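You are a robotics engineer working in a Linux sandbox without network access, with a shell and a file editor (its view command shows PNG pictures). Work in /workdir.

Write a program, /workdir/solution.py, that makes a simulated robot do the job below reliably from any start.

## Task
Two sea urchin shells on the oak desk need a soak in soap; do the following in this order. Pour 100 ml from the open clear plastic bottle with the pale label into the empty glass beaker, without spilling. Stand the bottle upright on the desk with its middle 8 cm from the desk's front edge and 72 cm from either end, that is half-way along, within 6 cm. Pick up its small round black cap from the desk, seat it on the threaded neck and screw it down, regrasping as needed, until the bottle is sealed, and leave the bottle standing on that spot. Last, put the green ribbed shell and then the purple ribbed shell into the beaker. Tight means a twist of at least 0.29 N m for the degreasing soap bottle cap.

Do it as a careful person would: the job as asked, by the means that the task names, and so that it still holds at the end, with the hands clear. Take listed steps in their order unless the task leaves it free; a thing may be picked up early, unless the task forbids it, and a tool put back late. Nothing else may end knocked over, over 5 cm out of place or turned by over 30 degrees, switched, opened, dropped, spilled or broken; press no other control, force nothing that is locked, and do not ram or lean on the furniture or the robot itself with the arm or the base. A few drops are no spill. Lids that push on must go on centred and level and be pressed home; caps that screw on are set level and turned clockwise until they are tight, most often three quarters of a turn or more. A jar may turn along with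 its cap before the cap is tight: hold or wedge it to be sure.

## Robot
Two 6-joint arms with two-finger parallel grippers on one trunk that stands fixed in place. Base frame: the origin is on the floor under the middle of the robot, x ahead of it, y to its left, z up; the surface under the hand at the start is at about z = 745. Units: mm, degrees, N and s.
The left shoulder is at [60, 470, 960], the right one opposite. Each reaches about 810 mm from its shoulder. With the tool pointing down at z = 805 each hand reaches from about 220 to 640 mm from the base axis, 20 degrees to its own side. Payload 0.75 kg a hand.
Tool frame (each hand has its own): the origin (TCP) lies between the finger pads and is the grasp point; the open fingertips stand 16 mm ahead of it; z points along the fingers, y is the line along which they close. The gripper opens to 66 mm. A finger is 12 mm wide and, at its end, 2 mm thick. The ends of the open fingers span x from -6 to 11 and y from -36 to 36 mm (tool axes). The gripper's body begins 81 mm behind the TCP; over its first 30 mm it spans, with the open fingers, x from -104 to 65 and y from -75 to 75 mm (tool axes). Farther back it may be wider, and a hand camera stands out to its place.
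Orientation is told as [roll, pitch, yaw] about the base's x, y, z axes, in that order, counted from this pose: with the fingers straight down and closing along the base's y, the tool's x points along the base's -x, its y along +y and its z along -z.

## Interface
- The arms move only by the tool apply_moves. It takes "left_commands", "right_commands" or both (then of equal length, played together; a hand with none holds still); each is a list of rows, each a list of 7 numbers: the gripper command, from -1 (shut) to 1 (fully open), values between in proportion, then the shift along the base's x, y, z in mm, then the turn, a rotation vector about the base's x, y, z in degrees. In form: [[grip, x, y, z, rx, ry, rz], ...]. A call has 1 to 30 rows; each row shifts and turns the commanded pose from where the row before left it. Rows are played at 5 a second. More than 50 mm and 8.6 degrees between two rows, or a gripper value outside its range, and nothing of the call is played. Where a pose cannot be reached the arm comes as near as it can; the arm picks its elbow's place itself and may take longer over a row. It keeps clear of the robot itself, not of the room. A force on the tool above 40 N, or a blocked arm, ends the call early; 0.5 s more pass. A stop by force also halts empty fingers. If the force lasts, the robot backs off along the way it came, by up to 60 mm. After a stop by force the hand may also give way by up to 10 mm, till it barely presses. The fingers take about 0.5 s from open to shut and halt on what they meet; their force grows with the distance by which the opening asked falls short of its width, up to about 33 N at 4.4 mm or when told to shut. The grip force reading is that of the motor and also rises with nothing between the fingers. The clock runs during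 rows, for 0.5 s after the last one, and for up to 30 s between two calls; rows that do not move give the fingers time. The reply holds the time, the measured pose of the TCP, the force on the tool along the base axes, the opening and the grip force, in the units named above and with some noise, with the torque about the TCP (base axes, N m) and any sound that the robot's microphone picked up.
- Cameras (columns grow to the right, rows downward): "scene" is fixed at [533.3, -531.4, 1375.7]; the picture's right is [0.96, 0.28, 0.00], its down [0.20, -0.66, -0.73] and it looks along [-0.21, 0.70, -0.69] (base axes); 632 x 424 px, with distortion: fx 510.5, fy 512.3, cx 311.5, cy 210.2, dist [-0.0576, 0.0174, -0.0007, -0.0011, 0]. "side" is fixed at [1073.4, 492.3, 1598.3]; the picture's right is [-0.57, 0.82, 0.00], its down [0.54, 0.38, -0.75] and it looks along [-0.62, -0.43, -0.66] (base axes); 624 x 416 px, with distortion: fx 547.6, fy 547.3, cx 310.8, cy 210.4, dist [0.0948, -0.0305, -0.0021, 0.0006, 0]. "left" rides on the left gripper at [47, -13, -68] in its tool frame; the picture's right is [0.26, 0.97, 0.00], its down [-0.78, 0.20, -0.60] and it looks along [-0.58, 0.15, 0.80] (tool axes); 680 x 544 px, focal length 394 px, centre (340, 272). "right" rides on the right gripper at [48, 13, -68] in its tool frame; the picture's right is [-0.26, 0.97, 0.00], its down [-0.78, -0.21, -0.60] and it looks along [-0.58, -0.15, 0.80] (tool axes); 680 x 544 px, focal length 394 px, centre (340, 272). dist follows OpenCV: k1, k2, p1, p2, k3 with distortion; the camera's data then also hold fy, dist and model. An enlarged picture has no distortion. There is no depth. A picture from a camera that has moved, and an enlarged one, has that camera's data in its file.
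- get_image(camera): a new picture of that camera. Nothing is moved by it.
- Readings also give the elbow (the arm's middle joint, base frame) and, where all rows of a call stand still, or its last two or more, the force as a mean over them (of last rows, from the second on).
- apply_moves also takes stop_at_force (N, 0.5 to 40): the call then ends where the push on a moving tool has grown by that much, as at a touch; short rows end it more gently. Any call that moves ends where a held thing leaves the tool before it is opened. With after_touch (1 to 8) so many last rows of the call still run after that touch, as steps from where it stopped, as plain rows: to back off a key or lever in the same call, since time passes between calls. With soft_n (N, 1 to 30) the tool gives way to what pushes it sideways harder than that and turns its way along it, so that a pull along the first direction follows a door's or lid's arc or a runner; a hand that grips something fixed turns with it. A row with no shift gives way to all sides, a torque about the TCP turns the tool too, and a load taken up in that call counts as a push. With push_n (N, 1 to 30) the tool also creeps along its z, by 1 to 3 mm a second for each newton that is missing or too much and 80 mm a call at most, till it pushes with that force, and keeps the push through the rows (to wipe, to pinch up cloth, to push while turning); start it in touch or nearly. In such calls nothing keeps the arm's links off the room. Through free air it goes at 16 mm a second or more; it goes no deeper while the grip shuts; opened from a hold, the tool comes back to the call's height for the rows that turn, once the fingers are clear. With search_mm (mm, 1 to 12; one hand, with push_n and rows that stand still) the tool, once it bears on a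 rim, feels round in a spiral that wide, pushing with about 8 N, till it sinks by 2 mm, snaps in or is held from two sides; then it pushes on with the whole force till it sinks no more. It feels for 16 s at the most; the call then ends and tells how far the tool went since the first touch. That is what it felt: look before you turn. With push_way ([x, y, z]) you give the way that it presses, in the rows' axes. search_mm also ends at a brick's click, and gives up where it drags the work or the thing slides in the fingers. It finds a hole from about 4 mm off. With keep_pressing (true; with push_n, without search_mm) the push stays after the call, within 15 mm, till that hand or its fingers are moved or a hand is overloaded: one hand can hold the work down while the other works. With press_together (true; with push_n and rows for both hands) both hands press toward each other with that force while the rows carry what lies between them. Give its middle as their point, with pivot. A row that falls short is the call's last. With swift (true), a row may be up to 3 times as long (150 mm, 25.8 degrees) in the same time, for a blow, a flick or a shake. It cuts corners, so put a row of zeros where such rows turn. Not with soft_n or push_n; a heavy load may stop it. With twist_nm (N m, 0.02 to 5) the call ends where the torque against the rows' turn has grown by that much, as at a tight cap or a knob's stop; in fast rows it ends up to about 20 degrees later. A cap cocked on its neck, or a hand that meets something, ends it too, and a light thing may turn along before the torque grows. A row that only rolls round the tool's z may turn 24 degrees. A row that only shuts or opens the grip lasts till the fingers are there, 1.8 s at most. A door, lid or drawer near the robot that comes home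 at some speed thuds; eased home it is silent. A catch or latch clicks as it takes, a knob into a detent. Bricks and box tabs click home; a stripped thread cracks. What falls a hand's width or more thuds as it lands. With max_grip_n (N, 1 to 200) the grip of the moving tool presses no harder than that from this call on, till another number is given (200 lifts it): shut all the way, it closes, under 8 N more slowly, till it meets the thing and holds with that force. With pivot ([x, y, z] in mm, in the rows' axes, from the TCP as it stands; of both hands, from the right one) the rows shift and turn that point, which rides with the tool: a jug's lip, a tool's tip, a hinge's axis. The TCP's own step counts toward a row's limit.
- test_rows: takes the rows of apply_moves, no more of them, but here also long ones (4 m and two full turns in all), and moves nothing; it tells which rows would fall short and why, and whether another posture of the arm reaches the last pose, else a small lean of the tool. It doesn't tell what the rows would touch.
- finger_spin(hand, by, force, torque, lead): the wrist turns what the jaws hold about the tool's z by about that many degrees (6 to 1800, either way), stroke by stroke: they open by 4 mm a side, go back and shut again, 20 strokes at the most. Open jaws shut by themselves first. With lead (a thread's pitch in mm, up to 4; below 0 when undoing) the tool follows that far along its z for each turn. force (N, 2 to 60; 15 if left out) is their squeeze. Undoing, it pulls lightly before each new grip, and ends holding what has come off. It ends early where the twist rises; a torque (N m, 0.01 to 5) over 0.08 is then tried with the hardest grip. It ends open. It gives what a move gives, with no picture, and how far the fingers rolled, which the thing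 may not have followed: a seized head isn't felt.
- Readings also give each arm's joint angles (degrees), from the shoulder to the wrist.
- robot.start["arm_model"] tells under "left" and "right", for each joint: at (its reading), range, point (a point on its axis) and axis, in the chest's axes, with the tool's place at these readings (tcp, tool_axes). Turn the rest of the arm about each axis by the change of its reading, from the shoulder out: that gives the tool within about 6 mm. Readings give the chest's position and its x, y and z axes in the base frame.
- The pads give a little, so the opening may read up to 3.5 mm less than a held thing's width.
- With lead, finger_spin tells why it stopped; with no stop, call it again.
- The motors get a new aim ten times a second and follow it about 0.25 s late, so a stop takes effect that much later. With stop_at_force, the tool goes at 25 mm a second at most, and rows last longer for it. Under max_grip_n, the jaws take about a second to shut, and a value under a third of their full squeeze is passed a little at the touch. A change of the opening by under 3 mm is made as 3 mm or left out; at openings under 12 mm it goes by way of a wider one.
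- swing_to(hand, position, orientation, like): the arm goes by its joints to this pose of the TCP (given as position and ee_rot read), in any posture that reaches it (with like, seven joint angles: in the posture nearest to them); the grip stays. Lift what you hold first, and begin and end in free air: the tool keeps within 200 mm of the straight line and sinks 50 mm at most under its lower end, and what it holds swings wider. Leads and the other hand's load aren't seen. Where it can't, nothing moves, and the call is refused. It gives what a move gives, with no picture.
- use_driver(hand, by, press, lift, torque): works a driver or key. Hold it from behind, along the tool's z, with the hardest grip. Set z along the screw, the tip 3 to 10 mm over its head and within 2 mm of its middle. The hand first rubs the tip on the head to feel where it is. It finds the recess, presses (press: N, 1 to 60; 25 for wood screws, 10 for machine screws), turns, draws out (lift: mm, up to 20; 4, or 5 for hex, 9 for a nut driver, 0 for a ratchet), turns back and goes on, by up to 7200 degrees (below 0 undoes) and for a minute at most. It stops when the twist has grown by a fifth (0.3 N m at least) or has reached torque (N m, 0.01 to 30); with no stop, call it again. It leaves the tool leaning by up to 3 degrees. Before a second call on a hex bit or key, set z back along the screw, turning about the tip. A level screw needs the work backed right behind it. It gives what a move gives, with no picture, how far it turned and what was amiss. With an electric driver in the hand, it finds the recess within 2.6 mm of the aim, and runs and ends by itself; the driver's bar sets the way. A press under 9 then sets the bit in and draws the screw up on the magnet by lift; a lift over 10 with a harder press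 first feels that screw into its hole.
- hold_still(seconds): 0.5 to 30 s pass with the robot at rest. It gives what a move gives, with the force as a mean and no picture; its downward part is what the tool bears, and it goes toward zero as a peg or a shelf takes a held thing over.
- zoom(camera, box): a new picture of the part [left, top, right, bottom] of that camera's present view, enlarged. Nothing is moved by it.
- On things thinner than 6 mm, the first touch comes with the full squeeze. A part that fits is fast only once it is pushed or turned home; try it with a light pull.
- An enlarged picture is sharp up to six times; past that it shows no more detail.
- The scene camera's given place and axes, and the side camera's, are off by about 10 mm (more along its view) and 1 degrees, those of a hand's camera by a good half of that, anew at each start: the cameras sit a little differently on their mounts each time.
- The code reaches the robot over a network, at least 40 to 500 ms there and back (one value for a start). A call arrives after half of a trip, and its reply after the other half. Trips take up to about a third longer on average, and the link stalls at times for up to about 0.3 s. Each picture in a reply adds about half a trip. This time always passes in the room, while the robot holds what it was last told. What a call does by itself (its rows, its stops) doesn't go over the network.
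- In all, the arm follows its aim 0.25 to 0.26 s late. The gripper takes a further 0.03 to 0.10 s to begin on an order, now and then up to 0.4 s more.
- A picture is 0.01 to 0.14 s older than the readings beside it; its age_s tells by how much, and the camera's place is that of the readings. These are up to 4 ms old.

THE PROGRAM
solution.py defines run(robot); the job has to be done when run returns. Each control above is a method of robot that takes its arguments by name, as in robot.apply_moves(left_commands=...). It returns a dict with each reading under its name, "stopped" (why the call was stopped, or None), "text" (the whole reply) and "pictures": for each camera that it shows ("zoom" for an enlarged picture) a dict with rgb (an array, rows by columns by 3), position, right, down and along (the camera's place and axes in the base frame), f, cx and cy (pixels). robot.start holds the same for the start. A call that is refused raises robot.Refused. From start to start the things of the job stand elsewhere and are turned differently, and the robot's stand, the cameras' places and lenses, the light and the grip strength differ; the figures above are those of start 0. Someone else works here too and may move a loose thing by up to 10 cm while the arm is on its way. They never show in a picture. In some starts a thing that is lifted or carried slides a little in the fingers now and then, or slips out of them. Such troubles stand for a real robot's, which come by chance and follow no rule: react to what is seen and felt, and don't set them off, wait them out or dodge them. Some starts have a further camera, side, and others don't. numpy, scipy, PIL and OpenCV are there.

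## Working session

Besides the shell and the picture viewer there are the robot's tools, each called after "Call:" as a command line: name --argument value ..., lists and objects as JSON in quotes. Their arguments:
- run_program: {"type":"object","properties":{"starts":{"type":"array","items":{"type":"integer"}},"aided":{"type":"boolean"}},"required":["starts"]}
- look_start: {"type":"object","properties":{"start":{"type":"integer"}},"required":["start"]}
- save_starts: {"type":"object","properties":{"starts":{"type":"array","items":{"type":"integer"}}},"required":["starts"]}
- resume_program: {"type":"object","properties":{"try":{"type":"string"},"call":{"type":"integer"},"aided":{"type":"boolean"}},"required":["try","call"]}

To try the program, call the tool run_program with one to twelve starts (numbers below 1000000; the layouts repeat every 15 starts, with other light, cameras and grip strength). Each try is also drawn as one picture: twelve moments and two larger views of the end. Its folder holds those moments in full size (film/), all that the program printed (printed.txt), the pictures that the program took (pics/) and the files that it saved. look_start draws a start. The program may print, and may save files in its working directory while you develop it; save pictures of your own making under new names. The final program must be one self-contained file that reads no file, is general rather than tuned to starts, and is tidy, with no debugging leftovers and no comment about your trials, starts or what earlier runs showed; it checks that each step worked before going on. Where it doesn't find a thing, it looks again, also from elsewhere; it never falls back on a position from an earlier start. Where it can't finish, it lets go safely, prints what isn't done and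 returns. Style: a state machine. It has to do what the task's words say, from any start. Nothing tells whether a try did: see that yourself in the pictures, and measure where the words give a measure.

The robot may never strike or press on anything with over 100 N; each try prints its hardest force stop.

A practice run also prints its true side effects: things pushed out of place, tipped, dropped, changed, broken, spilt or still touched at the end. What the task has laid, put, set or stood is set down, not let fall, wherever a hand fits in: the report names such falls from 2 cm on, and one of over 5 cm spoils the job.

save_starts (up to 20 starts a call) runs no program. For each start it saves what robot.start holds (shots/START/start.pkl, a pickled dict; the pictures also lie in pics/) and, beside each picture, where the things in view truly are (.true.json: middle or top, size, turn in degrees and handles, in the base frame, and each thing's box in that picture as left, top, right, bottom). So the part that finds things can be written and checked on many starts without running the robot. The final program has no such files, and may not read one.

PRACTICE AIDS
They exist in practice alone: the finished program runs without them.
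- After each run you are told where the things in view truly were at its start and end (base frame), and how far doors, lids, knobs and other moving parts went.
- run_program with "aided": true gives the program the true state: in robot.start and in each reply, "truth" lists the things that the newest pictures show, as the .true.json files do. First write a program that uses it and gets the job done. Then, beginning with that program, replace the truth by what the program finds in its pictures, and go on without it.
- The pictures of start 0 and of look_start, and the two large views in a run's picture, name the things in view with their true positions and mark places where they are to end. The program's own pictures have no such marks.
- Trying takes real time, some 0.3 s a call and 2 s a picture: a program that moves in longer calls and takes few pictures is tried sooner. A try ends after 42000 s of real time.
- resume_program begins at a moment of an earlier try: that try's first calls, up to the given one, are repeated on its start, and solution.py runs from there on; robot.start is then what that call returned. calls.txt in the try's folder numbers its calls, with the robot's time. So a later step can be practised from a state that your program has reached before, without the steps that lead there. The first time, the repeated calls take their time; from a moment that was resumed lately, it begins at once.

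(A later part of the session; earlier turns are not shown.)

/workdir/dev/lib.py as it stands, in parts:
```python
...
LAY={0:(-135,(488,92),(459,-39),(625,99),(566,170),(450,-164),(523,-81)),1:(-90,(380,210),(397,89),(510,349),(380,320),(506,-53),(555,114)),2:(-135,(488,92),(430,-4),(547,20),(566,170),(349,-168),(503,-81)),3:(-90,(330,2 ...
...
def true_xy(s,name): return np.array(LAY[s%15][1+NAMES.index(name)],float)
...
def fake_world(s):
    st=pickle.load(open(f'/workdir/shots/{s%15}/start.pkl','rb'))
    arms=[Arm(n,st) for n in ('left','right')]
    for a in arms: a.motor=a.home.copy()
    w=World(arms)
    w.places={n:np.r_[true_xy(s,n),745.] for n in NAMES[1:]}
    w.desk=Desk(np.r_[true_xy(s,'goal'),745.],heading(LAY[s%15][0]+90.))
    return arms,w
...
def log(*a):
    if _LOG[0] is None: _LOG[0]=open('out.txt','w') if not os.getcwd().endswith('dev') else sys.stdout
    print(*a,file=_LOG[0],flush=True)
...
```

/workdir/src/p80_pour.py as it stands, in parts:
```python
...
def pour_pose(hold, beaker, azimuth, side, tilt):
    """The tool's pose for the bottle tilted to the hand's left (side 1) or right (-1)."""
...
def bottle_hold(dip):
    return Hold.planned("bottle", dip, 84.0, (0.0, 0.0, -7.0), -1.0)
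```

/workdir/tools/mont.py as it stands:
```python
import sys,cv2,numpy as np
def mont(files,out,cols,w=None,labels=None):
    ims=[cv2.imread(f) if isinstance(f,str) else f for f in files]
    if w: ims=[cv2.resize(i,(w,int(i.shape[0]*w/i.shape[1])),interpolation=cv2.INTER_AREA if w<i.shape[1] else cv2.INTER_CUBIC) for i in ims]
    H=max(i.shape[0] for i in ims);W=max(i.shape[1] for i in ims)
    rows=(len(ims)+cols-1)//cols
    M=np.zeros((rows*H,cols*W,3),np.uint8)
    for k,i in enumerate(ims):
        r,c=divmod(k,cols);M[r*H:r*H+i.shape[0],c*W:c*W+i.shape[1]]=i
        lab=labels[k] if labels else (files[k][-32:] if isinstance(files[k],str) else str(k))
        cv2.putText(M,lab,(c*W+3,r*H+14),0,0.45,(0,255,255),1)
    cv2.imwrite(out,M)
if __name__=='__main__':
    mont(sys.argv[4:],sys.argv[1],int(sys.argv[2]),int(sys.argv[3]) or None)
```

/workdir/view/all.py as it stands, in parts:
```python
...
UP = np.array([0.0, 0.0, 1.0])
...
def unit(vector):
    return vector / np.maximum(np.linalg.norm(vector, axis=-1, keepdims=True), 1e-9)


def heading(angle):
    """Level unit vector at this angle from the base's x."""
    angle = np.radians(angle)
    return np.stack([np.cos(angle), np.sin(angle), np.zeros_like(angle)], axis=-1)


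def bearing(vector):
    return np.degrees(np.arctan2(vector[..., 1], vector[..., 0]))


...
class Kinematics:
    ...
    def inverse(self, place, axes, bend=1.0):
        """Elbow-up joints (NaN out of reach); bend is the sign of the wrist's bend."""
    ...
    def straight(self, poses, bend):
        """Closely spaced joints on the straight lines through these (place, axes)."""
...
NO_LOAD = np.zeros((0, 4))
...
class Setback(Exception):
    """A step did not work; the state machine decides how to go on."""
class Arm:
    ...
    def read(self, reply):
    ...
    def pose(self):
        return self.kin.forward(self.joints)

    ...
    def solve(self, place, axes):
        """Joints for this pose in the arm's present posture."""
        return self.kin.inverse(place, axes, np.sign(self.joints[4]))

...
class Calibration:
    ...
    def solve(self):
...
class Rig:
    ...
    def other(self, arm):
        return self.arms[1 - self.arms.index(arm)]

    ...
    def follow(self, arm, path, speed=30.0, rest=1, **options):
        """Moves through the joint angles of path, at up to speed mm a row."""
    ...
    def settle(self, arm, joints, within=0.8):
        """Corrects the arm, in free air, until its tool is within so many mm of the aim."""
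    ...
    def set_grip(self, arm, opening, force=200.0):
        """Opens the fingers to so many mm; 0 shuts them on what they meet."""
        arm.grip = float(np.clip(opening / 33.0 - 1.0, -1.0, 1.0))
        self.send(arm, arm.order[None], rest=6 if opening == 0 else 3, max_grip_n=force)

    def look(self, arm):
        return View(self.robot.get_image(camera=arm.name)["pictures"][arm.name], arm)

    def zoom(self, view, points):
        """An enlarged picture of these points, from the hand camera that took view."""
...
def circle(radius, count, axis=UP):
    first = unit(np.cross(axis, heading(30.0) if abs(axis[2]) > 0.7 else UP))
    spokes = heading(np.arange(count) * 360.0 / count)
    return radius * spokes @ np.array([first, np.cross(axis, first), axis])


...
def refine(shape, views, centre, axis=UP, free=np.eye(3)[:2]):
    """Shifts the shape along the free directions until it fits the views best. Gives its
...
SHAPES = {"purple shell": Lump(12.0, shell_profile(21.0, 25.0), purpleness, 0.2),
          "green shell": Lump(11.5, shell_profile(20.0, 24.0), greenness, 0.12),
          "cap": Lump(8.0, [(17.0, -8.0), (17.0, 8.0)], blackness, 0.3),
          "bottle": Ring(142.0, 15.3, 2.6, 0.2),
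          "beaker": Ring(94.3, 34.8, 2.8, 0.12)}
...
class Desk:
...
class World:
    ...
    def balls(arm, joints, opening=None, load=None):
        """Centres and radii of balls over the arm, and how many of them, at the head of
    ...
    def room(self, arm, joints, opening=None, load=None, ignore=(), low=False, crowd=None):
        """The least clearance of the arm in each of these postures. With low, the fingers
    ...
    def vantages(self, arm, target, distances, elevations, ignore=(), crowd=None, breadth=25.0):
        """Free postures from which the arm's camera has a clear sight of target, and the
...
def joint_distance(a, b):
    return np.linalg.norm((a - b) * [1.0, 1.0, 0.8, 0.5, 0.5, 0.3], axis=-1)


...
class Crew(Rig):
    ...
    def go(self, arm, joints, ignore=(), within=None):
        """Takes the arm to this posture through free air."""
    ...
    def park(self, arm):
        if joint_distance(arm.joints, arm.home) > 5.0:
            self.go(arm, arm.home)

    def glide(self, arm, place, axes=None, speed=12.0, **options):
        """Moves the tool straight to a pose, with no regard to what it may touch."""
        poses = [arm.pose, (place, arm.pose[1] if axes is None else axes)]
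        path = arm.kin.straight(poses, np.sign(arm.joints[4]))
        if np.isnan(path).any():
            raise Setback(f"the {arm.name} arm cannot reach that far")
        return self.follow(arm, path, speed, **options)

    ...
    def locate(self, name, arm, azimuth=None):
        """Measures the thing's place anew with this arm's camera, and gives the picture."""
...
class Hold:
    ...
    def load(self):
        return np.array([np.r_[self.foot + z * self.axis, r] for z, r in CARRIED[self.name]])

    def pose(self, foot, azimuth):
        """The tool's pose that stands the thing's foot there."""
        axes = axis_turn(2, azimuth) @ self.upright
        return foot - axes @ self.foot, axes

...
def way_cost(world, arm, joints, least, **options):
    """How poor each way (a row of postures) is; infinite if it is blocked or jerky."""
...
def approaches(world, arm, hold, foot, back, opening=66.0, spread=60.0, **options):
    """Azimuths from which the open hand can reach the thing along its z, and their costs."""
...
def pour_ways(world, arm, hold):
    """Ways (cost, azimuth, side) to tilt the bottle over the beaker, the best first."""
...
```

```bash
cd /workdir; cat src/p70_crew.py src/p75_hold.py src/p80_pour.py; cat dev/lib.py dev/t_plan.py; cat solution.py
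```

```text
# ---------------------------------------------------------------------------
# Moving among the things, and keeping track of them
# ---------------------------------------------------------------------------

# The left hand's survey poses (x, y, z, azimuth, dip); the right hand's are their mirror.
SURVEY = [(330, 300, 1090, -30, 105), (330, 120, 1080, 20, 100), (450, 180, 1000, 100, 95),
          (350, 420, 1100, 45, 80), (300, 200, 1000, 0, 60), (330, 30, 980, -30, 80),
          (380, 260, 990, -85, 55), (400, 100, 1040, -90, 95), (470, 170, 1000, -170, 90),
          (420, 250, 980, -20, 100)]
WORK_AREA = np.array([(215.0, -460.0), (760.0, 500.0)])


class Crew(Rig):
    """Both arms with their knowledge of the desk."""

    def __init__(self, robot):
        super().__init__(robot)
        self.world = World(self.arms)
        self.calibration = Calibration(self.arms)

    def go(self, arm, joints, ignore=(), within=None):
        """Takes the arm to this posture through free air."""
        path = self.world.route(arm, joints, ignore)
        if path is None:
            raise Setback(f"the {arm.name} arm has no free way")
        self.follow(arm, path, rest=3)
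        if within:
            self.settle(arm, joints, within)

    def park(self, arm):
        if joint_distance(arm.joints, arm.home) > 5.0:
            self.go(arm, arm.home)

    def glide(self, arm, place, axes=None, speed=12.0, **options):
        """Moves the tool straight to a pose, with no regard to what it may touch."""
        poses = [arm.pose, (place, arm.pose[1] if axes is None else axes)]
        path = arm.kin.straight(poses, np.sign(arm.joints[4]))
        if np.isnan(path).any():
            raise Setback(f"the {arm.name} arm cannot reach that far")
        return self.follow(arm, path, speed, **options)

    def look_at(self, arm, target, distances, elevations, ignore=(), unlike=(), azimuth=None):
        """A picture of target from a near vantage, away from those of the views in unlike."""
        joints, eyes = self.world.vantages(arm, target, distances, elevations, ignore)
        cost = joint_distance(joints, arm.joints) + 0.3 * np.linalg.norm(eyes - target, axis=1)
        for view in unlike:
            cost += 300.0 * (unit(eyes - target) @ unit(view.origin - target) - 0.6).clip(0.0)
        if azimuth is not None:
            cost += 1.5 * np.abs(wrapped(bearing(target - eyes) - azimuth))
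        for choice in joints[np.argsort(cost)[:4]]:
            path = self.world.route(arm, choice)
            if path is not None:
                self.follow(arm, path, rest=4)
                arm.learn()
                return self.look(arm)
        return None

    def nearest_first(self, place):
        return sorted(self.arms, key=lambda arm: level_distance(arm.kin.shoulder, place))

    def calibrate(self):
        for arm in self.arms:
            self.park(arm)
        for arm in self.arms:
            for x, y, z, azimuth, dip in SURVEY:
                joints = arm.kin.inverse(np.array([x, arm.side * y, z], float),
                                         tool_axes(arm.side * azimuth, dip))
                self.follow(arm, [joints], speed=35.0, rest=4)
                arm.learn()
                self.calibration.add(self.look(arm))
            self.follow(arm, [arm.home], speed=35.0)
        self.calibration.solve()

    def spot(self, name, views, low=WORK_AREA[0], high=WORK_AREA[1], rising=False):
        """Notes the thing's place if the views show it; with rising, also its height."""
        shape = SHAPES[name]
        foot_z = self.world.places[name][2] if name in self.world.places else self.world.top
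        best, found = 0.0, None
        for rough, score in scan(shape, views, low, high, foot_z + shape.height):
            centre, fit, seen = refine(shape, views, rough, free=np.eye(3)[:3 if rising else 2])
            log("spot", name, len(views), centre, "%.2f %.2f %.1f" % (score, fit, seen))
            if fit > shape.least_fit and seen > 0.7 and score * fit > best:
                best, found = score * fit, centre - shape.height * UP
        if found is not None:
            self.world.places[name] = found
        return found is not None

    def find_things(self):
        """Looks for all things in the survey's pictures."""
        places = self.world.places
        for name in SHAPES:
            if self.spot(name, self.calibration.views, rising=True):
                self.world.top = np.median([foot[2] for foot in places.values()])

    def search(self, name):
        """Looks down on one part of the desk after another until the thing is found."""
        self.world.places.pop(name, None)
        desk, views = self.world.desk, []
        for depth, along in itertools.product((120.0, 30.0, 200.0), (40, -120, 200, -280)):
            target = desk.spot + depth * desk.inward + along * np.cross(UP, desk.inward)
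            for arm in self.nearest_first(target):
                view = self.look_at(arm, target, (330.0, 380.0), (60.0, 75.0, 90.0),
                                    azimuth=bearing(-desk.inward))
                if view:
                    self.park(arm)
                    views.append(view)
                    if self.spot(name, views[-1:]) or self.spot(name, views[-4:]):
                        return
                    break
        raise Setback(f"the {name} was not found")

    def locate(self, name, arm, azimuth=None):
        """Measures the thing's place anew with this arm's camera, and gives the picture."""
        shape, places, misses = SHAPES[name], self.world.places, []
        for _ in range(6):
            foot = places[name]
            view = self.look_at(arm, foot + shape.height * UP, (170.0, 220.0, 280.0),
                                (55.0, 70.0, 85.0), (name,), misses, azimuth)
            if view is None:
                break
            if not self.spot(name, [view], foot[:2] - 130.0, foot[:2] + 130.0):
                misses.append(view)
                if len(misses) % 3 == 0:
                    self.search(name)
            elif level_distance(places[name], foot) < 20.0:
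                return view
        raise Setback(f"the {arm.name} hand got no clear sight of the {name}")

    def find_desk(self):
        """Finds the front edge, then looks along it until an end of it is clear."""
        things = np.array(list(self.world.places.values()))
        views = list(self.calibration.views)
        point, inward = front_edge(views, things, self.world.top)
        self.world.desk = Desk(point + SPOT_DEPTH * inward, inward)
        along = np.cross(UP, inward)
        point = point + along * ((things.mean(axis=0) - point) @ along)
        for out in (750.0, -750.0, 880.0, -880.0, 620.0, -620.0):
            target = point + out * along
            arm = self.nearest_first(target)[0]
            view = self.look_at(arm, target, (430, 520, 610, 700), (42, 50, 60, 75))
            if view:
                views.append(view)
                self.park(arm)
                middle, sure = edge_middle(views, point, inward)
                log("desk", out, middle + SPOT_DEPTH * inward, sure)
                if sure:
                    self.world.desk.spot = middle + SPOT_DEPTH * inward
                    return
        raise Setback("the ends of the desk were not found")


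# ---------------------------------------------------------------------------
# Holding things
# ---------------------------------------------------------------------------

# Balls (height, radius) along the axis of each thing that is carried.
CARRIED = {"bottle": [(20, 32), (50, 32), (80, 32), (104, 30), (128, 21), (148, 18)],
           "cap": [(8, 18)], "green shell": [(12, 20)], "purple shell": [(12, 21)]}


@dataclass
class Hold:
    """How a thing sits in the fingers."""
    name: str
    upright: np.ndarray     # the tool's axes when it stands upright, at azimuth 0
    foot: np.ndarray        # the middle of its foot, tool axes
    bend: float             # the posture of the wrist

    @classmethod
    def planned(cls, name, dip, height, gripped_at, bend):
        """The thing's axis, at this height, passes through gripped_at (tool axes)."""
        upright = tool_axes(0.0, dip)
        return cls(name, upright, np.array(gripped_at) - height * (UP @ upright), bend)

    @property
    def axis(self):
        return UP @ self.upright

    @property
    def load(self):
        return np.array([np.r_[self.foot + z * self.axis, r] for z, r in CARRIED[self.name]])

    def pose(self, foot, azimuth):
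        """The tool's pose that stands the thing's foot there."""
        axes = axis_turn(2, azimuth) @ self.upright
        return foot - axes @ self.foot, axes

    def azimuth(self, axes):
        return bearing((axes @ self.upright.T)[..., 0])


def azimuths_for(arm, place, spread=60.0):
    """Directions in which the hand may point at this place, and how awkward each is."""
    offsets = np.arange(-spread, spread + 1.0, 5.0)
    return bearing(place - arm.kin.shoulder) + offsets, (offsets / 20.0) ** 2


def way_cost(world, arm, joints, least, **options):
    """How poor each way (a row of postures) is; infinite if it is blocked or jerky."""
    room = world.room(arm, joints, low=True, **options).min(axis=-1)
    smooth = np.abs(np.diff(joints, axis=-2)).max(axis=(-1, -2)) < 40.0
    stretch = (60.0 - joints[..., 2].min(axis=-1)).clip(0.0) / 4.0
    limp = (15.0 - np.abs(joints[..., 4]).min(axis=-1)).clip(0.0) / 2.0
    cost = ((35.0 - room).clip(0.0) / 6.0) ** 2 + stretch + limp
    return np.where(smooth & (room > least), cost, np.inf)


def approaches(world, arm, hold, foot, back, opening=66.0, spread=60.0, **options):
    """Azimuths from which the open hand can reach the thing along its z, and their costs."""
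    azimuths, cost = azimuths_for(arm, foot, spread)
    place, axes = hold.pose(foot, azimuths[:, None])
    joints = arm.kin.inverse(place - np.linspace(0.0, back, 4)[:, None] * axes[..., 2], axes,
                             hold.bend)
    options.setdefault("least", 6.0)
    return azimuths, cost + way_cost(world, arm, joints, opening=opening, load=NO_LOAD,
                                     ignore=(hold.name,), **options)


# ---------------------------------------------------------------------------
# Pouring
# ---------------------------------------------------------------------------

BOTTLE_HEIGHT, NECK_RADIUS = 158.0, 13.0
# For each tilt, where the lip goes: how far short of the beaker's axis, how far over its rim.
TILTS = (0.0, 20.0, 40.0, 55.0, 65.0, 75.0, 85.0, 100.0)
LIP_SHORT = (78.0, 50.0, 26.0, 13.0, 11.0, 11.0, 10.0, 8.0)
LIP_OVER = (115.0, 110.0, 90.0, 62.0, 42.0, 29.0, 22.0, 17.0)


def pour_pose(hold, beaker, azimuth, side, tilt):
    """The tool's pose for the bottle tilted to the hand's left (side 1) or right (-1)."""
    tilt = np.asarray(tilt, float)
    frame = axis_turn(2, azimuth)
    axes = frame @ axis_turn(0, -side * tilt) @ hold.upright
    lip = hold.foot + np.array([0.0, side * NECK_RADIUS, BOTTLE_HEIGHT]) @ hold.upright
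    short, over = (np.interp(tilt, TILTS, table)[..., None] for table in (LIP_SHORT, LIP_OVER))
    aim = beaker + (SHAPES["beaker"].height + over) * UP - side * short * frame[..., 1]
    return aim - axes @ lip, axes


def pour_ways(world, arm, hold):
    """Ways (cost, azimuth, side) to tilt the bottle over the beaker, the best first."""
    beaker, ways = world.places["beaker"], []
    azimuths, awkward = azimuths_for(arm, beaker, 50.0)
    for side in (1.0, -1.0):
        pose = pour_pose(hold, beaker, azimuths[:, None], side, np.arange(0.0, 97.0, 8.0))
        joints = arm.kin.inverse(*pose, hold.bend)
        cost = awkward + np.maximum(
            way_cost(world, arm, joints, 10.0, opening=60.0, load=NO_LOAD, ignore=("bottle",)),
            way_cost(world, arm, joints, 8.0, opening=60.0, load=hold.load,
                     ignore=("bottle", "beaker")))
        ways += [way for way in zip(cost, azimuths, [side] * len(cost)) if np.isfinite(way[0])]
    return sorted(ways)


def bottle_hold(dip):
    return Hold.planned("bottle", dip, 84.0, (0.0, 0.0, -7.0), -1.0)
import glob,pickle,sys,os
exec(compile(''.join(open(f).read() for f in sorted(glob.glob('/workdir/src/p*.py'))),'/workdir/view/all.py','exec'))
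open('/workdir/view/all.py','w').write(''.join(open(f).read() for f in sorted(glob.glob('/workdir/src/p*.py'))))
np.set_printoptions(suppress=True,linewidth=200,precision=2)

import warnings; warnings.simplefilter('ignore')
sys.path.insert(0,'/workdir/tools')
from mont import mont
LAY={0:(-135,(488,92),(459,-39),(625,99),(566,170),(450,-164),(523,-81)),1:(-90,(380,210),(397,89),(510,349),(380,320),(506,-53),(555,114)),2:(-135,(488,92),(430,-4),(547,20),(566,170),(349,-168),(503,-81)),3:(-90,(330,210),(419,256),(510,262),(330,320),(444,22),(445,124)),4:(-90,(380,160),(449,250),(534,135),(380,270),(458,-26),(425,85)),5:(-90,(380,160),(373,69),(525,296),(380,270),(463,88),(518,150)),6:(-135,(488,21),(439,-120),(601,-107),(566,99),(438,-282),(522,-185)),7:(-90,(380,210),(393,246),(525,279),(380,320),(475,21),(554,42)),8:(-90,(380,160),(431,148),(541,299),(380,270),(528,-48),(463,44)),9:(-90,(430,160),(496,107),(587,247),(430,270),(471,0),(546,-20)),10:(-90,(330,210),(390,48),(433,253),(330,320),(487,0),(428,143)),11:(-135,(382,-85),(427,-188),(521,-63),(460,-7),(337,-248),(418,-291)),12:(-135,(488,21),(392,-66),(606,-68),(566,99),(405,-285),(535,-176)),13:(-90,(330,160),(384,169),(501,187),(330,270),(433,-16),(511,99)),14:(-90,(330,210),(323,75),(461,258),(330,320),(420,58),(497,110))}
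NAMES=['goal','bottle','beaker','cap','green shell','purple shell']
def true_xy(s,name): return np.array(LAY[s%15][1+NAMES.index(name)],float)
def load_cal(s):
    arms,V,*_=pickle.load(open(f'/workdir/runs/006_start{s}/cal.pkl','rb'))
    for v in V: v.place()
    return arms,V
def fake_world(s):
    st=pickle.load(open(f'/workdir/shots/{s%15}/start.pkl','rb'))
    arms=[Arm(n,st) for n in ('left','right')]
    for a in arms: a.motor=a.home.copy()
    w=World(arms)
    w.places={n:np.r_[true_xy(s,n),745.] for n in NAMES[1:]}
    w.desk=Desk(np.r_[true_xy(s,'goal'),745.],heading(LAY[s%15][0]+90.))
    return arms,w
_LOG=[None]
def log(*a):
    if _LOG[0] is None: _LOG[0]=open('out.txt','w') if not os.getcwd().endswith('dev') else sys.stdout
    print(*a,file=_LOG[0],flush=True)
def load_run(path):
    key,arms,world,views,pairs,cov=pickle.load(open(path,'rb'))
    for v in views: v.tones=None
    return arms,world,views
from lib import *
import time
for s in range(15):
    arms,w=fake_world(s); print('layout',s)
    for a in arms:
        for dip in (8,16,24,32):
            h=bottle_hold(dip)
            az,c=approaches(w,a,h,w.places['bottle'],70); az2,c2=approaches(w,a,h,w.desk.spot,70)
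            ways=pour_ways(w,a,h)
            if np.isfinite(c.min()) and ways and np.isfinite(c2.min()):
                print('   ',a.name,dip,'grasp %.0f c%.1f n%d'%(az[c.argmin()],c.min(),np.isfinite(c).sum()),'stand %.0f c%.1f'%(az2[c2.argmin()],c2.min()),'pour',len(ways),np.array(ways[0]))
# lip clearance
h=bottle_hold(15)
prof=np.array([(r,z) for z,r in zip(np.linspace(0,158,159),np.interp(np.linspace(0,158,159),[0,100,138,140,141,144,145,158],[30,30,13.7,13.7,17,17,13.7,13.7]))])
S=np.vstack([circle(r,36)+z*UP for r,z in prof]); rim=circle(37,90)+95*UP
for t in range(0,101,10):
    p,ax=pour_pose(h,np.zeros(3),0.,1.,t); W=p+(h.foot+S@h.upright)@ax.T
    print(t,round(cdist(W,rim).min()),round(W[:,2].min()),end=' | ')
import sys; sys.path.insert(0,'/workdir/dev')
from lib import *
def run(robot):
    c=Crew(robot)
    c.calibrate(); log('doubt',[c.calibration.doubt(a) for a in c.arms],c.calibration.agreement)
    c.find_things()
    c.keep=c.calibration.views
    try:
        c.find_desk()
        for n in SHAPES:
            if n not in c.world.places: c.search(n)
    except Setback as e: log(e)
    for v in c.keep: v.tones=None
    key=np.r_[robot.start['left_position'],robot.start['right_position']]
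    pickle.dump((key,c.arms,c.world,c.keep,c.calibration.pairs,c.calibration.covariance),open('log.pkl','wb'))
```

View /workdir/start0/pics/000_scene.png

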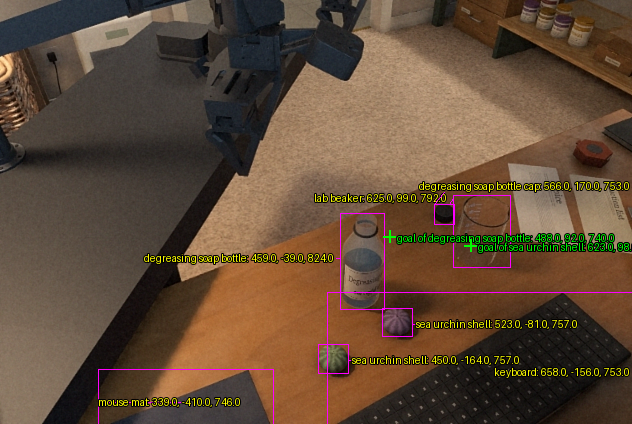

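```bash
cd /workdir; ls runs; cat shots/1/pics/000_scene.true.json | head -c 2500; python - <<'E'
import pickle
s=pickle.load(open('shots/1/start.pkl','rb'))
print([k for k in s])
E
```

```text
002_start0
003_start0
003_start1
003_start15
004_start1
005_start1
006_start0
006_start1
006_start10
006_start11
006_start2
006_start3
006_start4
006_start5
006_start6
006_start7
006_start8
006_start9
007_start0
007_start1
007_start11
007_start14
007_start2
007_start4
007_start6
007_start9
008_start0
008_start10
008_start11
008_start12
008_start2
008_start6
{"time_s": 0.0, "things": [{"name": "degreasing soap bottle", "centre": [397.0, 89.0, 824.0], "size": [60.0, 60.0, 158.0], "yaw": 49.0, "tilt": 0, "foot_top_z": [745.0, 903.0], "box": [317, 210, 357, 299]}, {"name": "lab beaker", "centre": [510.0, 349.0, 792.0], "size": [75.0, 71.0, 95.0], "yaw": -56.0, "tilt": 0, "foot_top_z": [745.0, 840.0], "box": [398, 145, 441, 206]}, {"name": "desk top", "top": [640.0, 210.0, 745.0], "size": [1400.0, 640.0], "yaw": -90.0}, {"name": "sea urchin shell", "centre": [506.0, -53.0, 757.0], "size": [41.0, 41.0, 24.0], "yaw": -96.0, "tilt": 0, "foot_top_z": [745.0, 768.0], "box": [378, 358, 408, 386]}, {"name": "sea urchin shell", "centre": [555.0, 114.0, 757.0], "size": [43.0, 43.0, 25.0], "yaw": 70.0, "tilt": 0, "foot_top_z": [745.0, 770.0], "box": [420, 275, 447, 298]}, {"name": "degreasing soap bottle cap", "centre": [380.0, 320.0, 753.0], "size": [34.0, 34.0, 16.0], "yaw": -90.0, "tilt": 0, "foot_top_z": [745.0, 761.0], "box": [339, 183, 357, 200]}, {"name": "folded invoice", "centre": [435.0, 505.0, 745.0], "corners": [[549.0, 476.0, 745.0], [380.0, 609.0, 745.0], [321.0, 534.0, 745.0], [490.0, 401.0, 745.0]], "top_z": 746.0, "own_corners": [[321.0, 534.0, 745.0], [490.0, 401.0, 745.0], [549.0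, 476.0, 745.0], [380.0, 609.0, 745.0]], "lies_open": 1.0, "box": [338, 118, 413, 173]}, {"name": "leaflet", "centre": [510.0, 585.0, 745.0], "corners": [[614.0, 553.0, 745.0], [461.0, 682.0, 745.0], [406.0, 617.0, 745.0], [559.0, 488.0, 745.0]], "top_z": 746.0, "own_corners": [[406.0, 617.0, 745.0], [559.0, 488.0, 745.0], [614.0, 553.0, 745.0], [461.0, 682.0, 745.0]], "lies_open": 1.0, "box": [379, 107, 466, 157]}, {"name": "earbud case lid", "centre": [389.0, 700.0, 765.0], "handles": [[356.0, 693.0, 765.0]], "moves": "turns", "axis": [-0.21, 0.98, 0.0], "pivot": [421.0, 707.0, 762.0], "now": -0.0, "shut_open": [0.0, 110.0], "box": [362, 85, 391, 101]}]}['stopped', 'text', 't', 'left_position', 'left_ee_rot', 'left_force', 'left_moment', 'left_width', 'left_gripper_force', 'left_joint angles', 'left_elbow', 'right_position', 'right_ee_rot', 'right_force', 'right_moment', 'right_width', 'right_gripper_force', 'right_joint angles', 'right_elbow', 'chest position', 'chest axes', 'pictures', 'arm_model']
```

```bash
cd /workdir; python - <<'E'
import re
p='src/p80_pour.py'; s=open(p).read()
s=s.replace('LIP_SHORT = (78.0, 50.0, 26.0, 13.0, 11.0, 11.0, 10.0, 8.0)','LIP_SHORT = (84.0, 58.0, 34.0, 19.0, 13.0, 12.0, 11.0, 9.0)')
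s=s.replace('LIP_OVER = (115.0, 110.0, 90.0, 62.0, 42.0, 29.0, 22.0, 17.0)','LIP_OVER = (115.0, 110.0, 90.0, 62.0, 44.0, 30.0, 22.0, 17.0)')
s=s.replace('way_cost(world, arm, joints, 10.0, opening=60.0, load=NO_LOAD','way_cost(world, arm, joints, 5.0, opening=60.0, load=NO_LOAD')
s=s.replace('dip, 84.0,','dip, 75.0,')
open(p,'w').write(s)
E
cd dev; sed -i 's/(8,16,24,32)/(10,16,24,32)/' t_plan.py; python t_plan.py
```

```text
layout 0
    left 16 grasp -52 c8.3 n23 stand -41 c8.3 pour 32 [ 19.88 -33.28   1.  ]
layout 1
    left 16 grasp -49 c8.6 n17 stand -49 c8.8 pour 42 [ 19.88 -15.07   1.  ]
layout 2
    left 16 grasp -52 c8.0 n22 stand -41 c8.0 pour 34 [ 19.88 -42.74   1.  ]
    right 16 grasp 52 c12.2 n25 stand 28 c24.0 pour 30 [19.88 45.19 -1.  ]
layout 3
    left 16 grasp -31 c10.0 n19 stand -69 c9.4 pour 42 [ 19.88 -24.8    1.  ]
layout 4
    left 16 grasp -54 c9.2 n25 stand -49 c7.7 pour 42 [ 19.88 -35.25   1.  ]
layout 5
    left 16 grasp -52 c8.0 n15 stand -49 c8.1 pour 42 [ 19.88 -20.52  -1.  ]
layout 6
    right 16 grasp 43 c12.0 n25 stand 49 c12.0 pour 34 [19.88 33.85  1.  ]
layout 7
    left 16 grasp -44 c8.5 n14 stand -49 c8.5 pour 42 [ 19.88 -22.33  -1.  ]
layout 8
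    left 16 grasp -41 c7.8 n22 stand -49 c7.9 pour 42 [ 19.88 -19.55  -1.  ]
layout 9
    left 16 grasp -40 c8.4 n20 stand -40 c8.4 pour 42 [ 19.88 -22.93  -1.  ]
layout 10
    left 16 grasp -52 c8.2 n9 stand -69 c9.8 pour 42 [ 19.88 -30.17  -1.  ]
layout 11
    right 16 grasp 68 c15.7 n15 stand 50 c11.9 pour 38 [19.88 41.45  1.  ]
layout 12
    right 16 grasp 51 c11.7 n17 stand 49 c11.7 pour 32 [19.88 36.36  1.  ]
layout 13
    left 16 grasp -48 c8.6 n14 stand -69 c9.5 pour 42 [ 19.88 -32.72  -1.  ]
layout 14
    left 16 grasp -71 c8.8 n10 stand -69 c9.8 pour 42 [ 19.88 -27.87  -1.  ]
0 30 51 | 10 36 48 | 20 40 50 | 30 40 49 | 40 38 52 | 50 29 51 | 60 22 54 | 70 17 61 | 80 15 76 | 90 15 98 | 100 17 105 | 
```

```bash
cd /workdir; python - <<'E'
p='src/p80_pour.py'; s=open(p).read()
s=s.replace('(84.0, 58.0, 34.0, 19.0, 13.0, 12.0, 11.0, 9.0)','(84.0, 62.0, 40.0, 24.0, 14.0, 12.0, 11.0, 9.0)')
s=s.replace('(115.0, 110.0, 90.0, 62.0, 44.0, 30.0, 22.0, 17.0)','(115.0, 112.0, 95.0, 70.0, 52.0, 33.0, 22.0, 17.0)')
open(p,'w').write(s)
E
cd dev; cat > t_plan2.py <<'E'
from lib import *
arms,w=fake_world(1); a=arms[0]
for dip in (13,16,20,24,30):
    h=bottle_hold(dip)
    j=a.kin.inverse(*pour_pose(h,w.places['beaker'],-15.,1.,np.arange(0.,97,8)),h.bend)
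    print(dip,np.round(w.room(a,j,60.,NO_LOAD,('bottle',),True)))
E
python t_plan2.py
```

```text
13 [23. 23. 24. 26. 27. 24. 18. 15. 14. 18. 22. 26. 23.]
16 [24. 23. 25. 26. 27. 24. 18. 14. 11. 15. 19. 23. 19.]
20 [25. 24. 25. 26. 27. 24. 17. 11.  8. 12. 16. 18. 14.]
24 [25. 24. 25. 26. 26. 24. 17. 10.  5.  8. 12. 14.  9.]
30 [26. 25. 26. 26. 26. 25. 16.  7.  1.  3.  7.  9.  3.]
```

```bash
cd /workdir; cat >> dev/lib.py <<'E'
def dev_crew(robot,cls=None):
    """a crew with the cached calibration of this start"""
    c=(cls or Crew)(robot)
    key=np.r_[robot.start['left_position'],robot.start['right_position']]
    for path in sorted(glob.glob('/workdir/dev/cache/*.pkl')):
        k,zs,places,top,spot,inward,s=pickle.load(open(path,'rb'))
        if np.abs(k-key).max()<1.0:
            for a,(z,m,e) in zip(c.arms,zs): a.zero,a.mount,a.extra_lead=z,m,e
            c.world.places,c.world.top,c.world.desk=places,top,Desk(spot,inward)
            c.s=s
            for a in c.arms: c.park(a)
            return c
    raise RuntimeError('no cache')
def save(name,view):
    rgb=view.rgb if hasattr(view,'rgb') else view
    cv2.imwrite(name,rgb[...,::-1])
def truth(reply,*words):
    return [(t['name'],t.get('centre'),{k:v for k,v in t.items() if k not in('name','centre','size','box','yaw','foot_top_z')}) for t in reply.get('truth',[]) if any(w in t['name'] for w in words)]
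E
mkdir -p dev/cache; cd dev; cat > mkcache.py <<'E'
from lib import *
for path in sorted(glob.glob('/workdir/runs/00[78]_start*/log.pkl')):
    s=int(path.split('start')[1].split('/')[0])
    key,arms,w,views,pairs,cov=pickle.load(open(path,'rb'))
    shift=np.mean([w.places[n][:2]-true_xy(s,n) for n in w.places],axis=0)
    spot=np.r_[true_xy(s,'goal')+shift,w.top]
    print(s,list(w.places),shift,w.top,w.desk.spot-spot)
    pickle.dump((key,[(a.zero,a.mount,a.extra_lead) for a in arms],w.places,w.top,spot,heading(LAY[s%15][0]+90.),s),open(f'cache/{s}.pkl','wb'))
E
python mkcache.py | cut -c1-170
cd ..; cat > src/p85_work.py <<'E'


# ---------------------------------------------------------------------------
# The steps of the job
# ---------------------------------------------------------------------------

class Worker(Crew):

    def carry(self, arm, hold, place, axes, ignore=(), speed=20.0):
        """Takes the held thing, kept upright, to this pose of the tool: up, across, down."""
        start, start_axes = arm.pose
        crowd, ways = self.world.crowd(arm), []
        for rise in (0.0, 20.0, 45.0, 70.0, 100.0, 130.0, 170.0):
            z = max(start[2], place[2]) + rise
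            poses = [(start, start_axes), (np.r_[start[:2], z], start_axes),
                     (np.r_[place[:2], z], axes), (place, axes)]
            path = arm.kin.straight(poses, hold.bend)
            room = self.world.room(arm, path, ignore=ignore, crowd=crowd, low=True)
            across = self.world.room(arm, arm.kin.straight(poses[1:3], hold.bend),
                                     ignore=ignore, crowd=crowd)
            if room.min() > min(room[0], room[-1], 10.0) - 3.0:
                ways.append((min(across.min(), 20.0) - 0.02 * rise, rise, path))
        if not ways or max(ways)[0] < 0.0:
            raise Setback(f"there is no free way for the {hold.name}")
        self.follow(arm, max(ways)[2], speed, rest=3)
E
cat > solution.py <<'E'
import sys; sys.path.insert(0,'/workdir/dev')
from lib import *
def run(robot):
    c=dev_crew(robot,Worker); w=c.world
    def tr(tag):
        r=robot.get_image(camera='scene'); log(tag,c.reply['t'],truth(r,'soap','beaker','shell')); return r
    tr('start')
    best=[]
    for a in c.arms:
        h=bottle_hold(16); az,cost=approaches(w,a,h,w.places['bottle'],70); ways=pour_ways(w,a,h)
        if ways: best.append((cost.min()+ways[0][0],a.name,a,az[cost.argmin()],ways))
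    _,_,arm,az,ways=min(best); obs=c.other(arm)
    c.locate('beaker',arm)
    c.locate('bottle',arm,az); tr('located')
    place,axes=h.pose(w.places['bottle'],az)
    c.go(arm,arm.kin.inverse(place-65*axes[:,2],axes,h.bend),within=1.0); tr('pre')
    v=c.look(arm); save('pre.png',v); views={'pre':v}
    log('ring',refine(SHAPES['bottle'],[v],w.places['bottle']+142*UP),w.places['bottle'])
    c.glide(arm,place,axes,speed=8,rest=2); c.settle(arm,arm.solve(place,axes),1.0)
    tr('in'); c.set_grip(arm,0); log('width',arm.width,c.reply[arm.name+'_gripper_force'],arm.pose[0]-place)
    views['held']=c.look(arm); save('held.png',views['held']); tr('held')
    foot=w.places.pop('bottle'); arm.load=h.load
    c.glide(arm,place+40*UP,axes,rest=3); c.settle(arm,arm.solve(place+40*UP,axes),1.0); tr('lifted'); log(h.foot@arm.pose[1].T+arm.pose[0]-foot)
    views['lift']=c.look(arm)
    _,paz,side=ways[0]; bk=w.places['beaker']; log('way',paz,side)
    js=arm.kin.inverse(*pour_pose(h,bk,paz,side,np.arange(0,97.,8)),h.bend)
    crowd=w.balls(arm,js)
    J,E=w.vantages(obs,bk+30*UP,(200,260,320,380,450),(15,22,30,40),('beaker',),crowd,breadth=30.)
    log('vantages',len(J))
    el=np.degrees(np.arcsin(unit(E-bk-30*UP)[:,2])); d=np.linalg.norm(E-bk,axis=1)
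    k=np.argmin(el+0.08*d+0.03*joint_distance(J,obs.joints)); log('obs',el[k],d[k],E[k],J[k])
    c.go(obs,J[k])
    c.carry(arm,h,*pour_pose(h,bk,paz,side,0.))
    base=c.look(obs); views['obs']=base
    box=np.vstack([circle(42,12)+bk+z*UP for z in (-3,100)])
    views['z0']=c.zoom(base,box)
    def tilt_to(a,b,speed,rest):
        c.follow(arm,arm.kin.inverse(*pour_pose(h,bk,paz,side,np.linspace(a,b,int(abs(b-a)/4)+2)[1:]),h.bend),speed,rest=rest)
    tilt_to(0,60,20,3); c.settle(arm,arm.kin.inverse(*pour_pose(h,bk,paz,side,60.),h.bend),1.0)
    t=60
    while t<89:
        n=t+(3 if t<70 else 2); tilt_to(t,n,6,5); t=n
        views[t]=c.zoom(base,box)
        log('tilt',t,np.degrees(np.arccos((arm.pose[1]@h.axis)[2])),c.reply['t'],c.reply['text'][-80:] if 'ound' in c.reply['text'] else '')
        if t in(80,88): save(f'obs{t}.png',c.look(obs)); save(f'own{t}.png',c.look(arm)); tr('pour')
    tilt_to(t,0,20,3); views['end']=c.zoom(base,box); views['after']=c.look(arm); tr('end')
    pickle.dump((views,bk,foot,h),open('views.pkl','wb'))
E
```

```text
0 ['purple shell', 'green shell', 'cap', 'bottle', 'beaker'] [1.1  0.14] 741.7249999999999 [77.89 79.24  0.  ]
1 ['purple shell', 'green shell', 'cap', 'bottle', 'beaker'] [-7.65  1.62] 745.9250000000001 [-0.66 -1.99  0.  ]
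11 ['purple shell', 'green shell', 'cap', 'bottle', 'beaker'] [-1.49 -2.35] 743.3750000000001 [74.94 81.41  0.  ]
14 ['purple shell', 'green shell', 'cap', 'bottle', 'beaker'] [-7.12 -3.97] 742.9250000000001 [-2.61 -0.11  0.  ]
2 ['purple shell', 'green shell', 'cap', 'bottle', 'beaker'] [-7.81 -3.09] 741.1999999999999 [75.57 81.49  0.  ]
4 ['purple shell', 'green shell', 'cap', 'bottle', 'beaker'] [-9.53  0.93] 743.7 [-1.68  2.8   0.  ]
6 ['purple shell', 'green shell', 'cap', 'bottle', 'beaker'] [-5.18 -2.61] 742.95 [76.85 80.09  0.  ]
9 ['purple shell', 'green shell', 'cap', 'bottle', 'beaker'] [ 1.32 -7.62] 745.45 [0.39 1.46 0.  ]
0 ['purple shell', 'green shell', 'cap', 'bottle', 'beaker'] [ 1.65 -0.51] 742.1499999999999 [-1.43 -0.4   0.  ]
10 ['purple shell', 'green shell', 'cap', 'bottle', 'beaker'] [ 2.74 -2.54] 747.6625 [-0.71 -6.46  0.  ]
11 ['purple shell', 'green shell', 'cap', 'bottle', 'beaker'] [-1.62 -2.75] 744.05 [-4.51  1.93  0.  ]
12 ['purple shell', 'green shell', 'cap', 'bottle', 'beaker'] [1.77 8.41] 743.3374999999999 [-5.05  1.3   0.  ]
2 ['purple shell', 'green shell', 'cap', 'bottle', 'beaker'] [-7.31 -3.25] 741.4250000000001 [0.21 6.4  0.  ]
6 ['purple shell', 'green shell', 'cap', 'bottle', 'beaker'] [-5.01 -1.75] 742.3000000000001 [-2.26  0.6   0.  ]
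```

Call:
run_program --starts '[1]' --aided true

```text
start 1: the program crashed; ended at 47 s after 29 calls; force stops 0; side effects: soap bottle is still touched; picture: runs/009_start1/film.png
truly, at the start (base frame, mm): degreasing soap bottle middle [397.0, 89.0, 824.0], turned 49.0 degrees; lab beaker middle [510.0, 349.0, 792.0], turned -56.0 degrees; desk top top [640.0, 210.0, 745.0], turned -90.0 degrees; sea urchin shell middle [506.0, -53.0, 757.0], turned -96.0 degrees; sea urchin shell middle [555.0, 114.0, 757.0], turned 70.0 degrees; degreasing soap bottle cap middle [380.0, 320.0, 753.0], turned -90.0 degrees; folded invoice middle [435.0, 505.0, 745.0], its own corners [[321.0, 534.0, 745.0], [490.0, 401.0, 745.0], [549.0, 476.0, 745.0], [380.0, 609.0, 745.0]], 100% lying open; leaflet middle [510.0, 585.0, 745.0], its own corners [[406.0, 617.0, 745.0], [559.0, 488.0, 745.0], [614.0, 553.0, 745.0], [461.0, 682.0, 745.0]], 100% lying open; earbud case lid middle [389.0, 700.0, 765.0], turned to -0.0 degrees (shut 0.0, open 110.0)
truly, at the end (base frame, mm): degreasing soap bottle middle [397.0, 89.0, 864.0], turned 48.0 degrees; lab beaker middle [510.0, 349.0, 792.0], turned -56.0 degrees; desk top top [640.0, 210.0, 745.0], turned -90.0 degrees; sea urchin shell middle [506.0, -53.0, 757.0], turned -96.0 degrees; sea urchin shell middle [555.0, 114.0, 757.0], turned 70.0 degrees; degreasing soap bottle cap middle [380.0, 320.0, 753.0], turned -90.0 degrees; keyboard middle [675.0, 155.0, 753.0], turned -89.0 degrees; mouse mat middle [630.0, -250.0, 746.0], turned -94.0 degrees; computer mouse middle [680.0, -230.0, 767.0], turned -20.0 degrees; folded invoice middle [435.0, 505.0, 745.0], its own corners [[321.0, 534.0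, 745.0], [490.0, 401.0, 745.0], [549.0, 476.0, 745.0], [380.0, 609.0, 745.0]], 100% lying open; china chick middle [830.0, 145.0, 766.0], turned -90.0 degrees
truly, parts that move: earbud case lid turns from 0 (shut) to 110 (open) degrees: -0 at the start, -0 to -0 on the way, -0 at the end; laptop lid turns from 0 (shut) to 125 (open) degrees: 97 at the start, 97 to 97 on the way, 97 at the end
Traceback (most recent call last):
  File "solution.py", line 31, in run
    k=np.argmin(el+0.08*d+0.03*joint_distance(J,obs.joints)); log('obs',el[k],d[k],E[k],J[k])
ValueError: attempt to get argmin of an empty sequence
```

```bash
cd /workdir; cat runs/009_start1/out.txt | cut -c1-420; python tools/mont.py view/m.png 2 600 runs/009_start1/pre.png runs/009_start1/held.png
```

```text
start 7.7 [('degreasing soap bottle', [397.0, 89.0, 824.0], {'tilt': 0}), ('lab beaker', [510.0, 349.0, 792.0], {'tilt': 0}), ('sea urchin shell', [506.0, -53.0, 757.0], {'tilt': 0}), ('sea urchin shell', [555.0, 114.0, 757.0], {'tilt': 0}), ('degreasing soap bottle cap', [380.0, 320.0, 753.0], {'tilt': 0})]
spot beaker 1 [503.15 349.05 840.82] 0.24 0.49 1.0
spot bottle 1 [389.7   90.2  887.33] 0.45 0.72 1.0
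located 15.7 [('degreasing soap bottle', [397.0, 89.0, 824.0], {'tilt': 0}), ('lab beaker', [510.0, 349.0, 792.0], {'tilt': 0}), ('sea urchin shell', [506.0, -53.0, 757.0], {'tilt': 0}), ('sea urchin shell', [555.0, 114.0, 757.0], {'tilt': 0}), ('degreasing soap bottle cap', [380.0, 320.0, 753.0], {'tilt': 0})]
pre 24.7 [('degreasing soap bottle', [397.0, 89.0, 824.0], {'tilt': 0}), ('lab beaker', [510.0, 349.0, 792.0], {'tilt': 0}), ('sea urchin shell', [506.0, -53.0, 757.0], {'tilt': 0}), ('sea urchin shell', [555.0, 114.0, 757.0], {'tilt': 0}), ('degreasing soap bottle cap', [380.0, 320.0, 753.0], {'tilt': 0})]
ring (array([391.1 ,  89.1 , 887.33]), np.float64(0.6579308143028846), np.float64(1.0)) [389.7   90.2  745.33]
in 37.8 [('degreasing soap bottle', [397.0, 89.0, 824.0], {'tilt': 0}), ('lab beaker', [510.0, 349.0, 792.0], {'tilt': 0}), ('sea urchin shell', [506.0, -53.0, 757.0], {'tilt': 0}), ('sea urchin shell', [555.0, 114.0, 757.0], {'tilt': 0}), ('degreasing soap bottle cap', [380.0, 320.0, 753.0], {'tilt': 0})]
width 54.0 26.9 [-0.03 -0.8   0.12]
held 40.5 [('degreasing soap bottle', [396.0, 88.0, 824.0], {'tilt': 0}), ('lab beaker', [510.0, 349.0, 792.0], {'tilt': 0}), ('sea urchin shell', [506.0, -53.0, 757.0], {'tilt': 0}), ('sea urchin shell', [555.0, 114.0, 757.0], {'tilt': 0}), ('degreasing soap bottle cap', [380.0, 320.0, 753.0], {'tilt': 0})]
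lifted 46.6 [('degreasing soap bottle', [397.0, 89.0, 864.0], {'tilt': 0}), ('lab beaker', [510.0, 349.0, 792.0], {'tilt': 0}), ('sea urchin shell', [506.0, -53.0, 757.0], {'tilt': 0}), ('sea urchin shell', [555.0, 114.0, 757.0], {'tilt': 0}), ('degreasing soap bottle cap', [380.0, 320.0, 753.0], {'tilt': 0})]
[-0.15  0.23 40.12]
way -15.274320620115088 1.0
vantages 0
```

View /workdir/view/m.png

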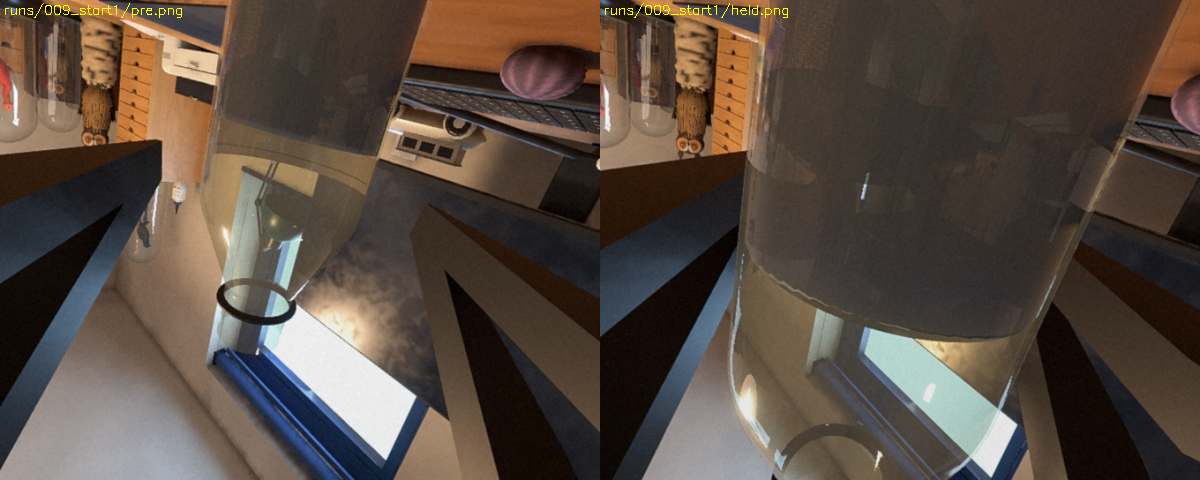

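```bash
cd /workdir/dev; cat > t_obs.py <<'E'
from lib import *
import time
for s in range(15):
    arms,w=fake_world(s); h=bottle_hold(16); bk=w.places['beaker']; out=[]
    for arm in arms:
        az,c=approaches(w,arm,h,w.places['bottle'],70); az2,c2=approaches(w,arm,h,w.desk.spot,70)
        if not np.isfinite(c.min()+c2.min()): continue
        obs=arms[1-arms.index(arm)]; ways=pour_ways(w,arm,h); foot=w.places.pop('bottle')
        for side in (1,-1):
          for cost,paz,sd in [x for x in ways if x[2]==side][:1]:
            js=arm.kin.inverse(*pour_pose(h,bk,paz,side,np.arange(0,97.,16)),h.bend)
            t=time.time()
            J,E=w.vantages(obs,bk+30*UP,(200,260,320,380,450,520),(12,18,25,33,42),('beaker',),w.balls(arm,js),breadth=30.)
            el=np.degrees(np.arcsin(unit(E-bk-30*UP)[:,2])); d=np.linalg.norm(E-bk-30*UP,axis=1)
            if len(J):
                k=np.argmin(el+0.08*d); out.append('%s %d c%.0f n%d el%.0f d%.0f az%.0f'%(arm.name[0],side,cost,len(J),el[k],d[k],bearing(bk-E[k])))
            else: out.append('%s %d none'%(arm.name[0],side))
        w.places['bottle']=foot
    print(s,' | '.join(out),'%.1fs'%(time.time()-t))
E
python t_obs.py
```

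```text
0 l 1 c15 n81 el12 d260 az75 | l -1 c15 n1051 el12 d200 az30 0.2s
1 l 1 c15 n35 el12 d320 az75 | l -1 c15 n462 el12 d320 az45 0.1s
2 l 1 c15 n200 el12 d200 az105 | l -1 c15 n1141 el12 d200 az15 | r 1 c15 n1546 el12 d200 az-105 | r -1 c15 n574 el12 d200 az-105 0.2s
3 l 1 c15 n162 el12 d260 az75 | l -1 c15 n759 el12 d260 az30 0.1s
4 l 1 c15 n368 el12 d200 az105 | l -1 c15 n1241 el12 d200 az30 0.2s
5 l 1 c15 n83 el12 d320 az75 | l -1 c15 n612 el12 d260 az45 0.1s
6 r 1 c15 n1198 el12 d200 az-75 | r -1 c15 n196 el12 d260 az-90 0.3s
7 l 1 c15 n115 el12 d320 az75 | l -1 c15 n681 el12 d260 az30 0.1s
8 l 1 c15 n60 el12 d260 az75 | l -1 c15 n575 el12 d260 az45 0.1s
9 l 1 c15 n63 el12 d260 az75 | l -1 c15 n706 el12 d260 az30 0.1s
10 l 1 c15 n333 el12 d260 az75 | l -1 c15 n837 el12 d200 az30 0.1s
11 r 1 c15 n1437 el12 d200 az-105 | r -1 c15 n522 el12 d200 az-105 0.2s
12 r 1 c15 n1343 el12 d200 az-90 | r -1 c15 n237 el12 d260 az-90 0.1s
13 l 1 c15 n248 el12 d260 az75 | l -1 c15 n1003 el12 d200 az30 0.1s
14 l 1 c15 n247 el12 d260 az75 | l -1 c15 n835 el12 d200 az30 0.1s
```

```bash
cd /workdir; python - <<'E'
s=open('solution.py').read()
s=s.replace("_,paz,side=ways[0];","_,paz,side=[x for x in ways if x[2]==-arm.side][0];")
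s=s.replace("(15,22,30,40)","(14,22,30,40)")
s=s.replace("log(tag,c.reply['t'],truth(r,'soap','beaker','shell'))","log(tag,c.reply['t'],truth(r,'soap bottle','beaker')[:2])")
s=s.replace("tr('pour')","tr('pour'); save(f'sc{t}.png',robot.get_image(camera='scene')['pictures']['scene']['rgb'])")
open('solution.py','w').write(s)
E
```

```text
(no output)
```

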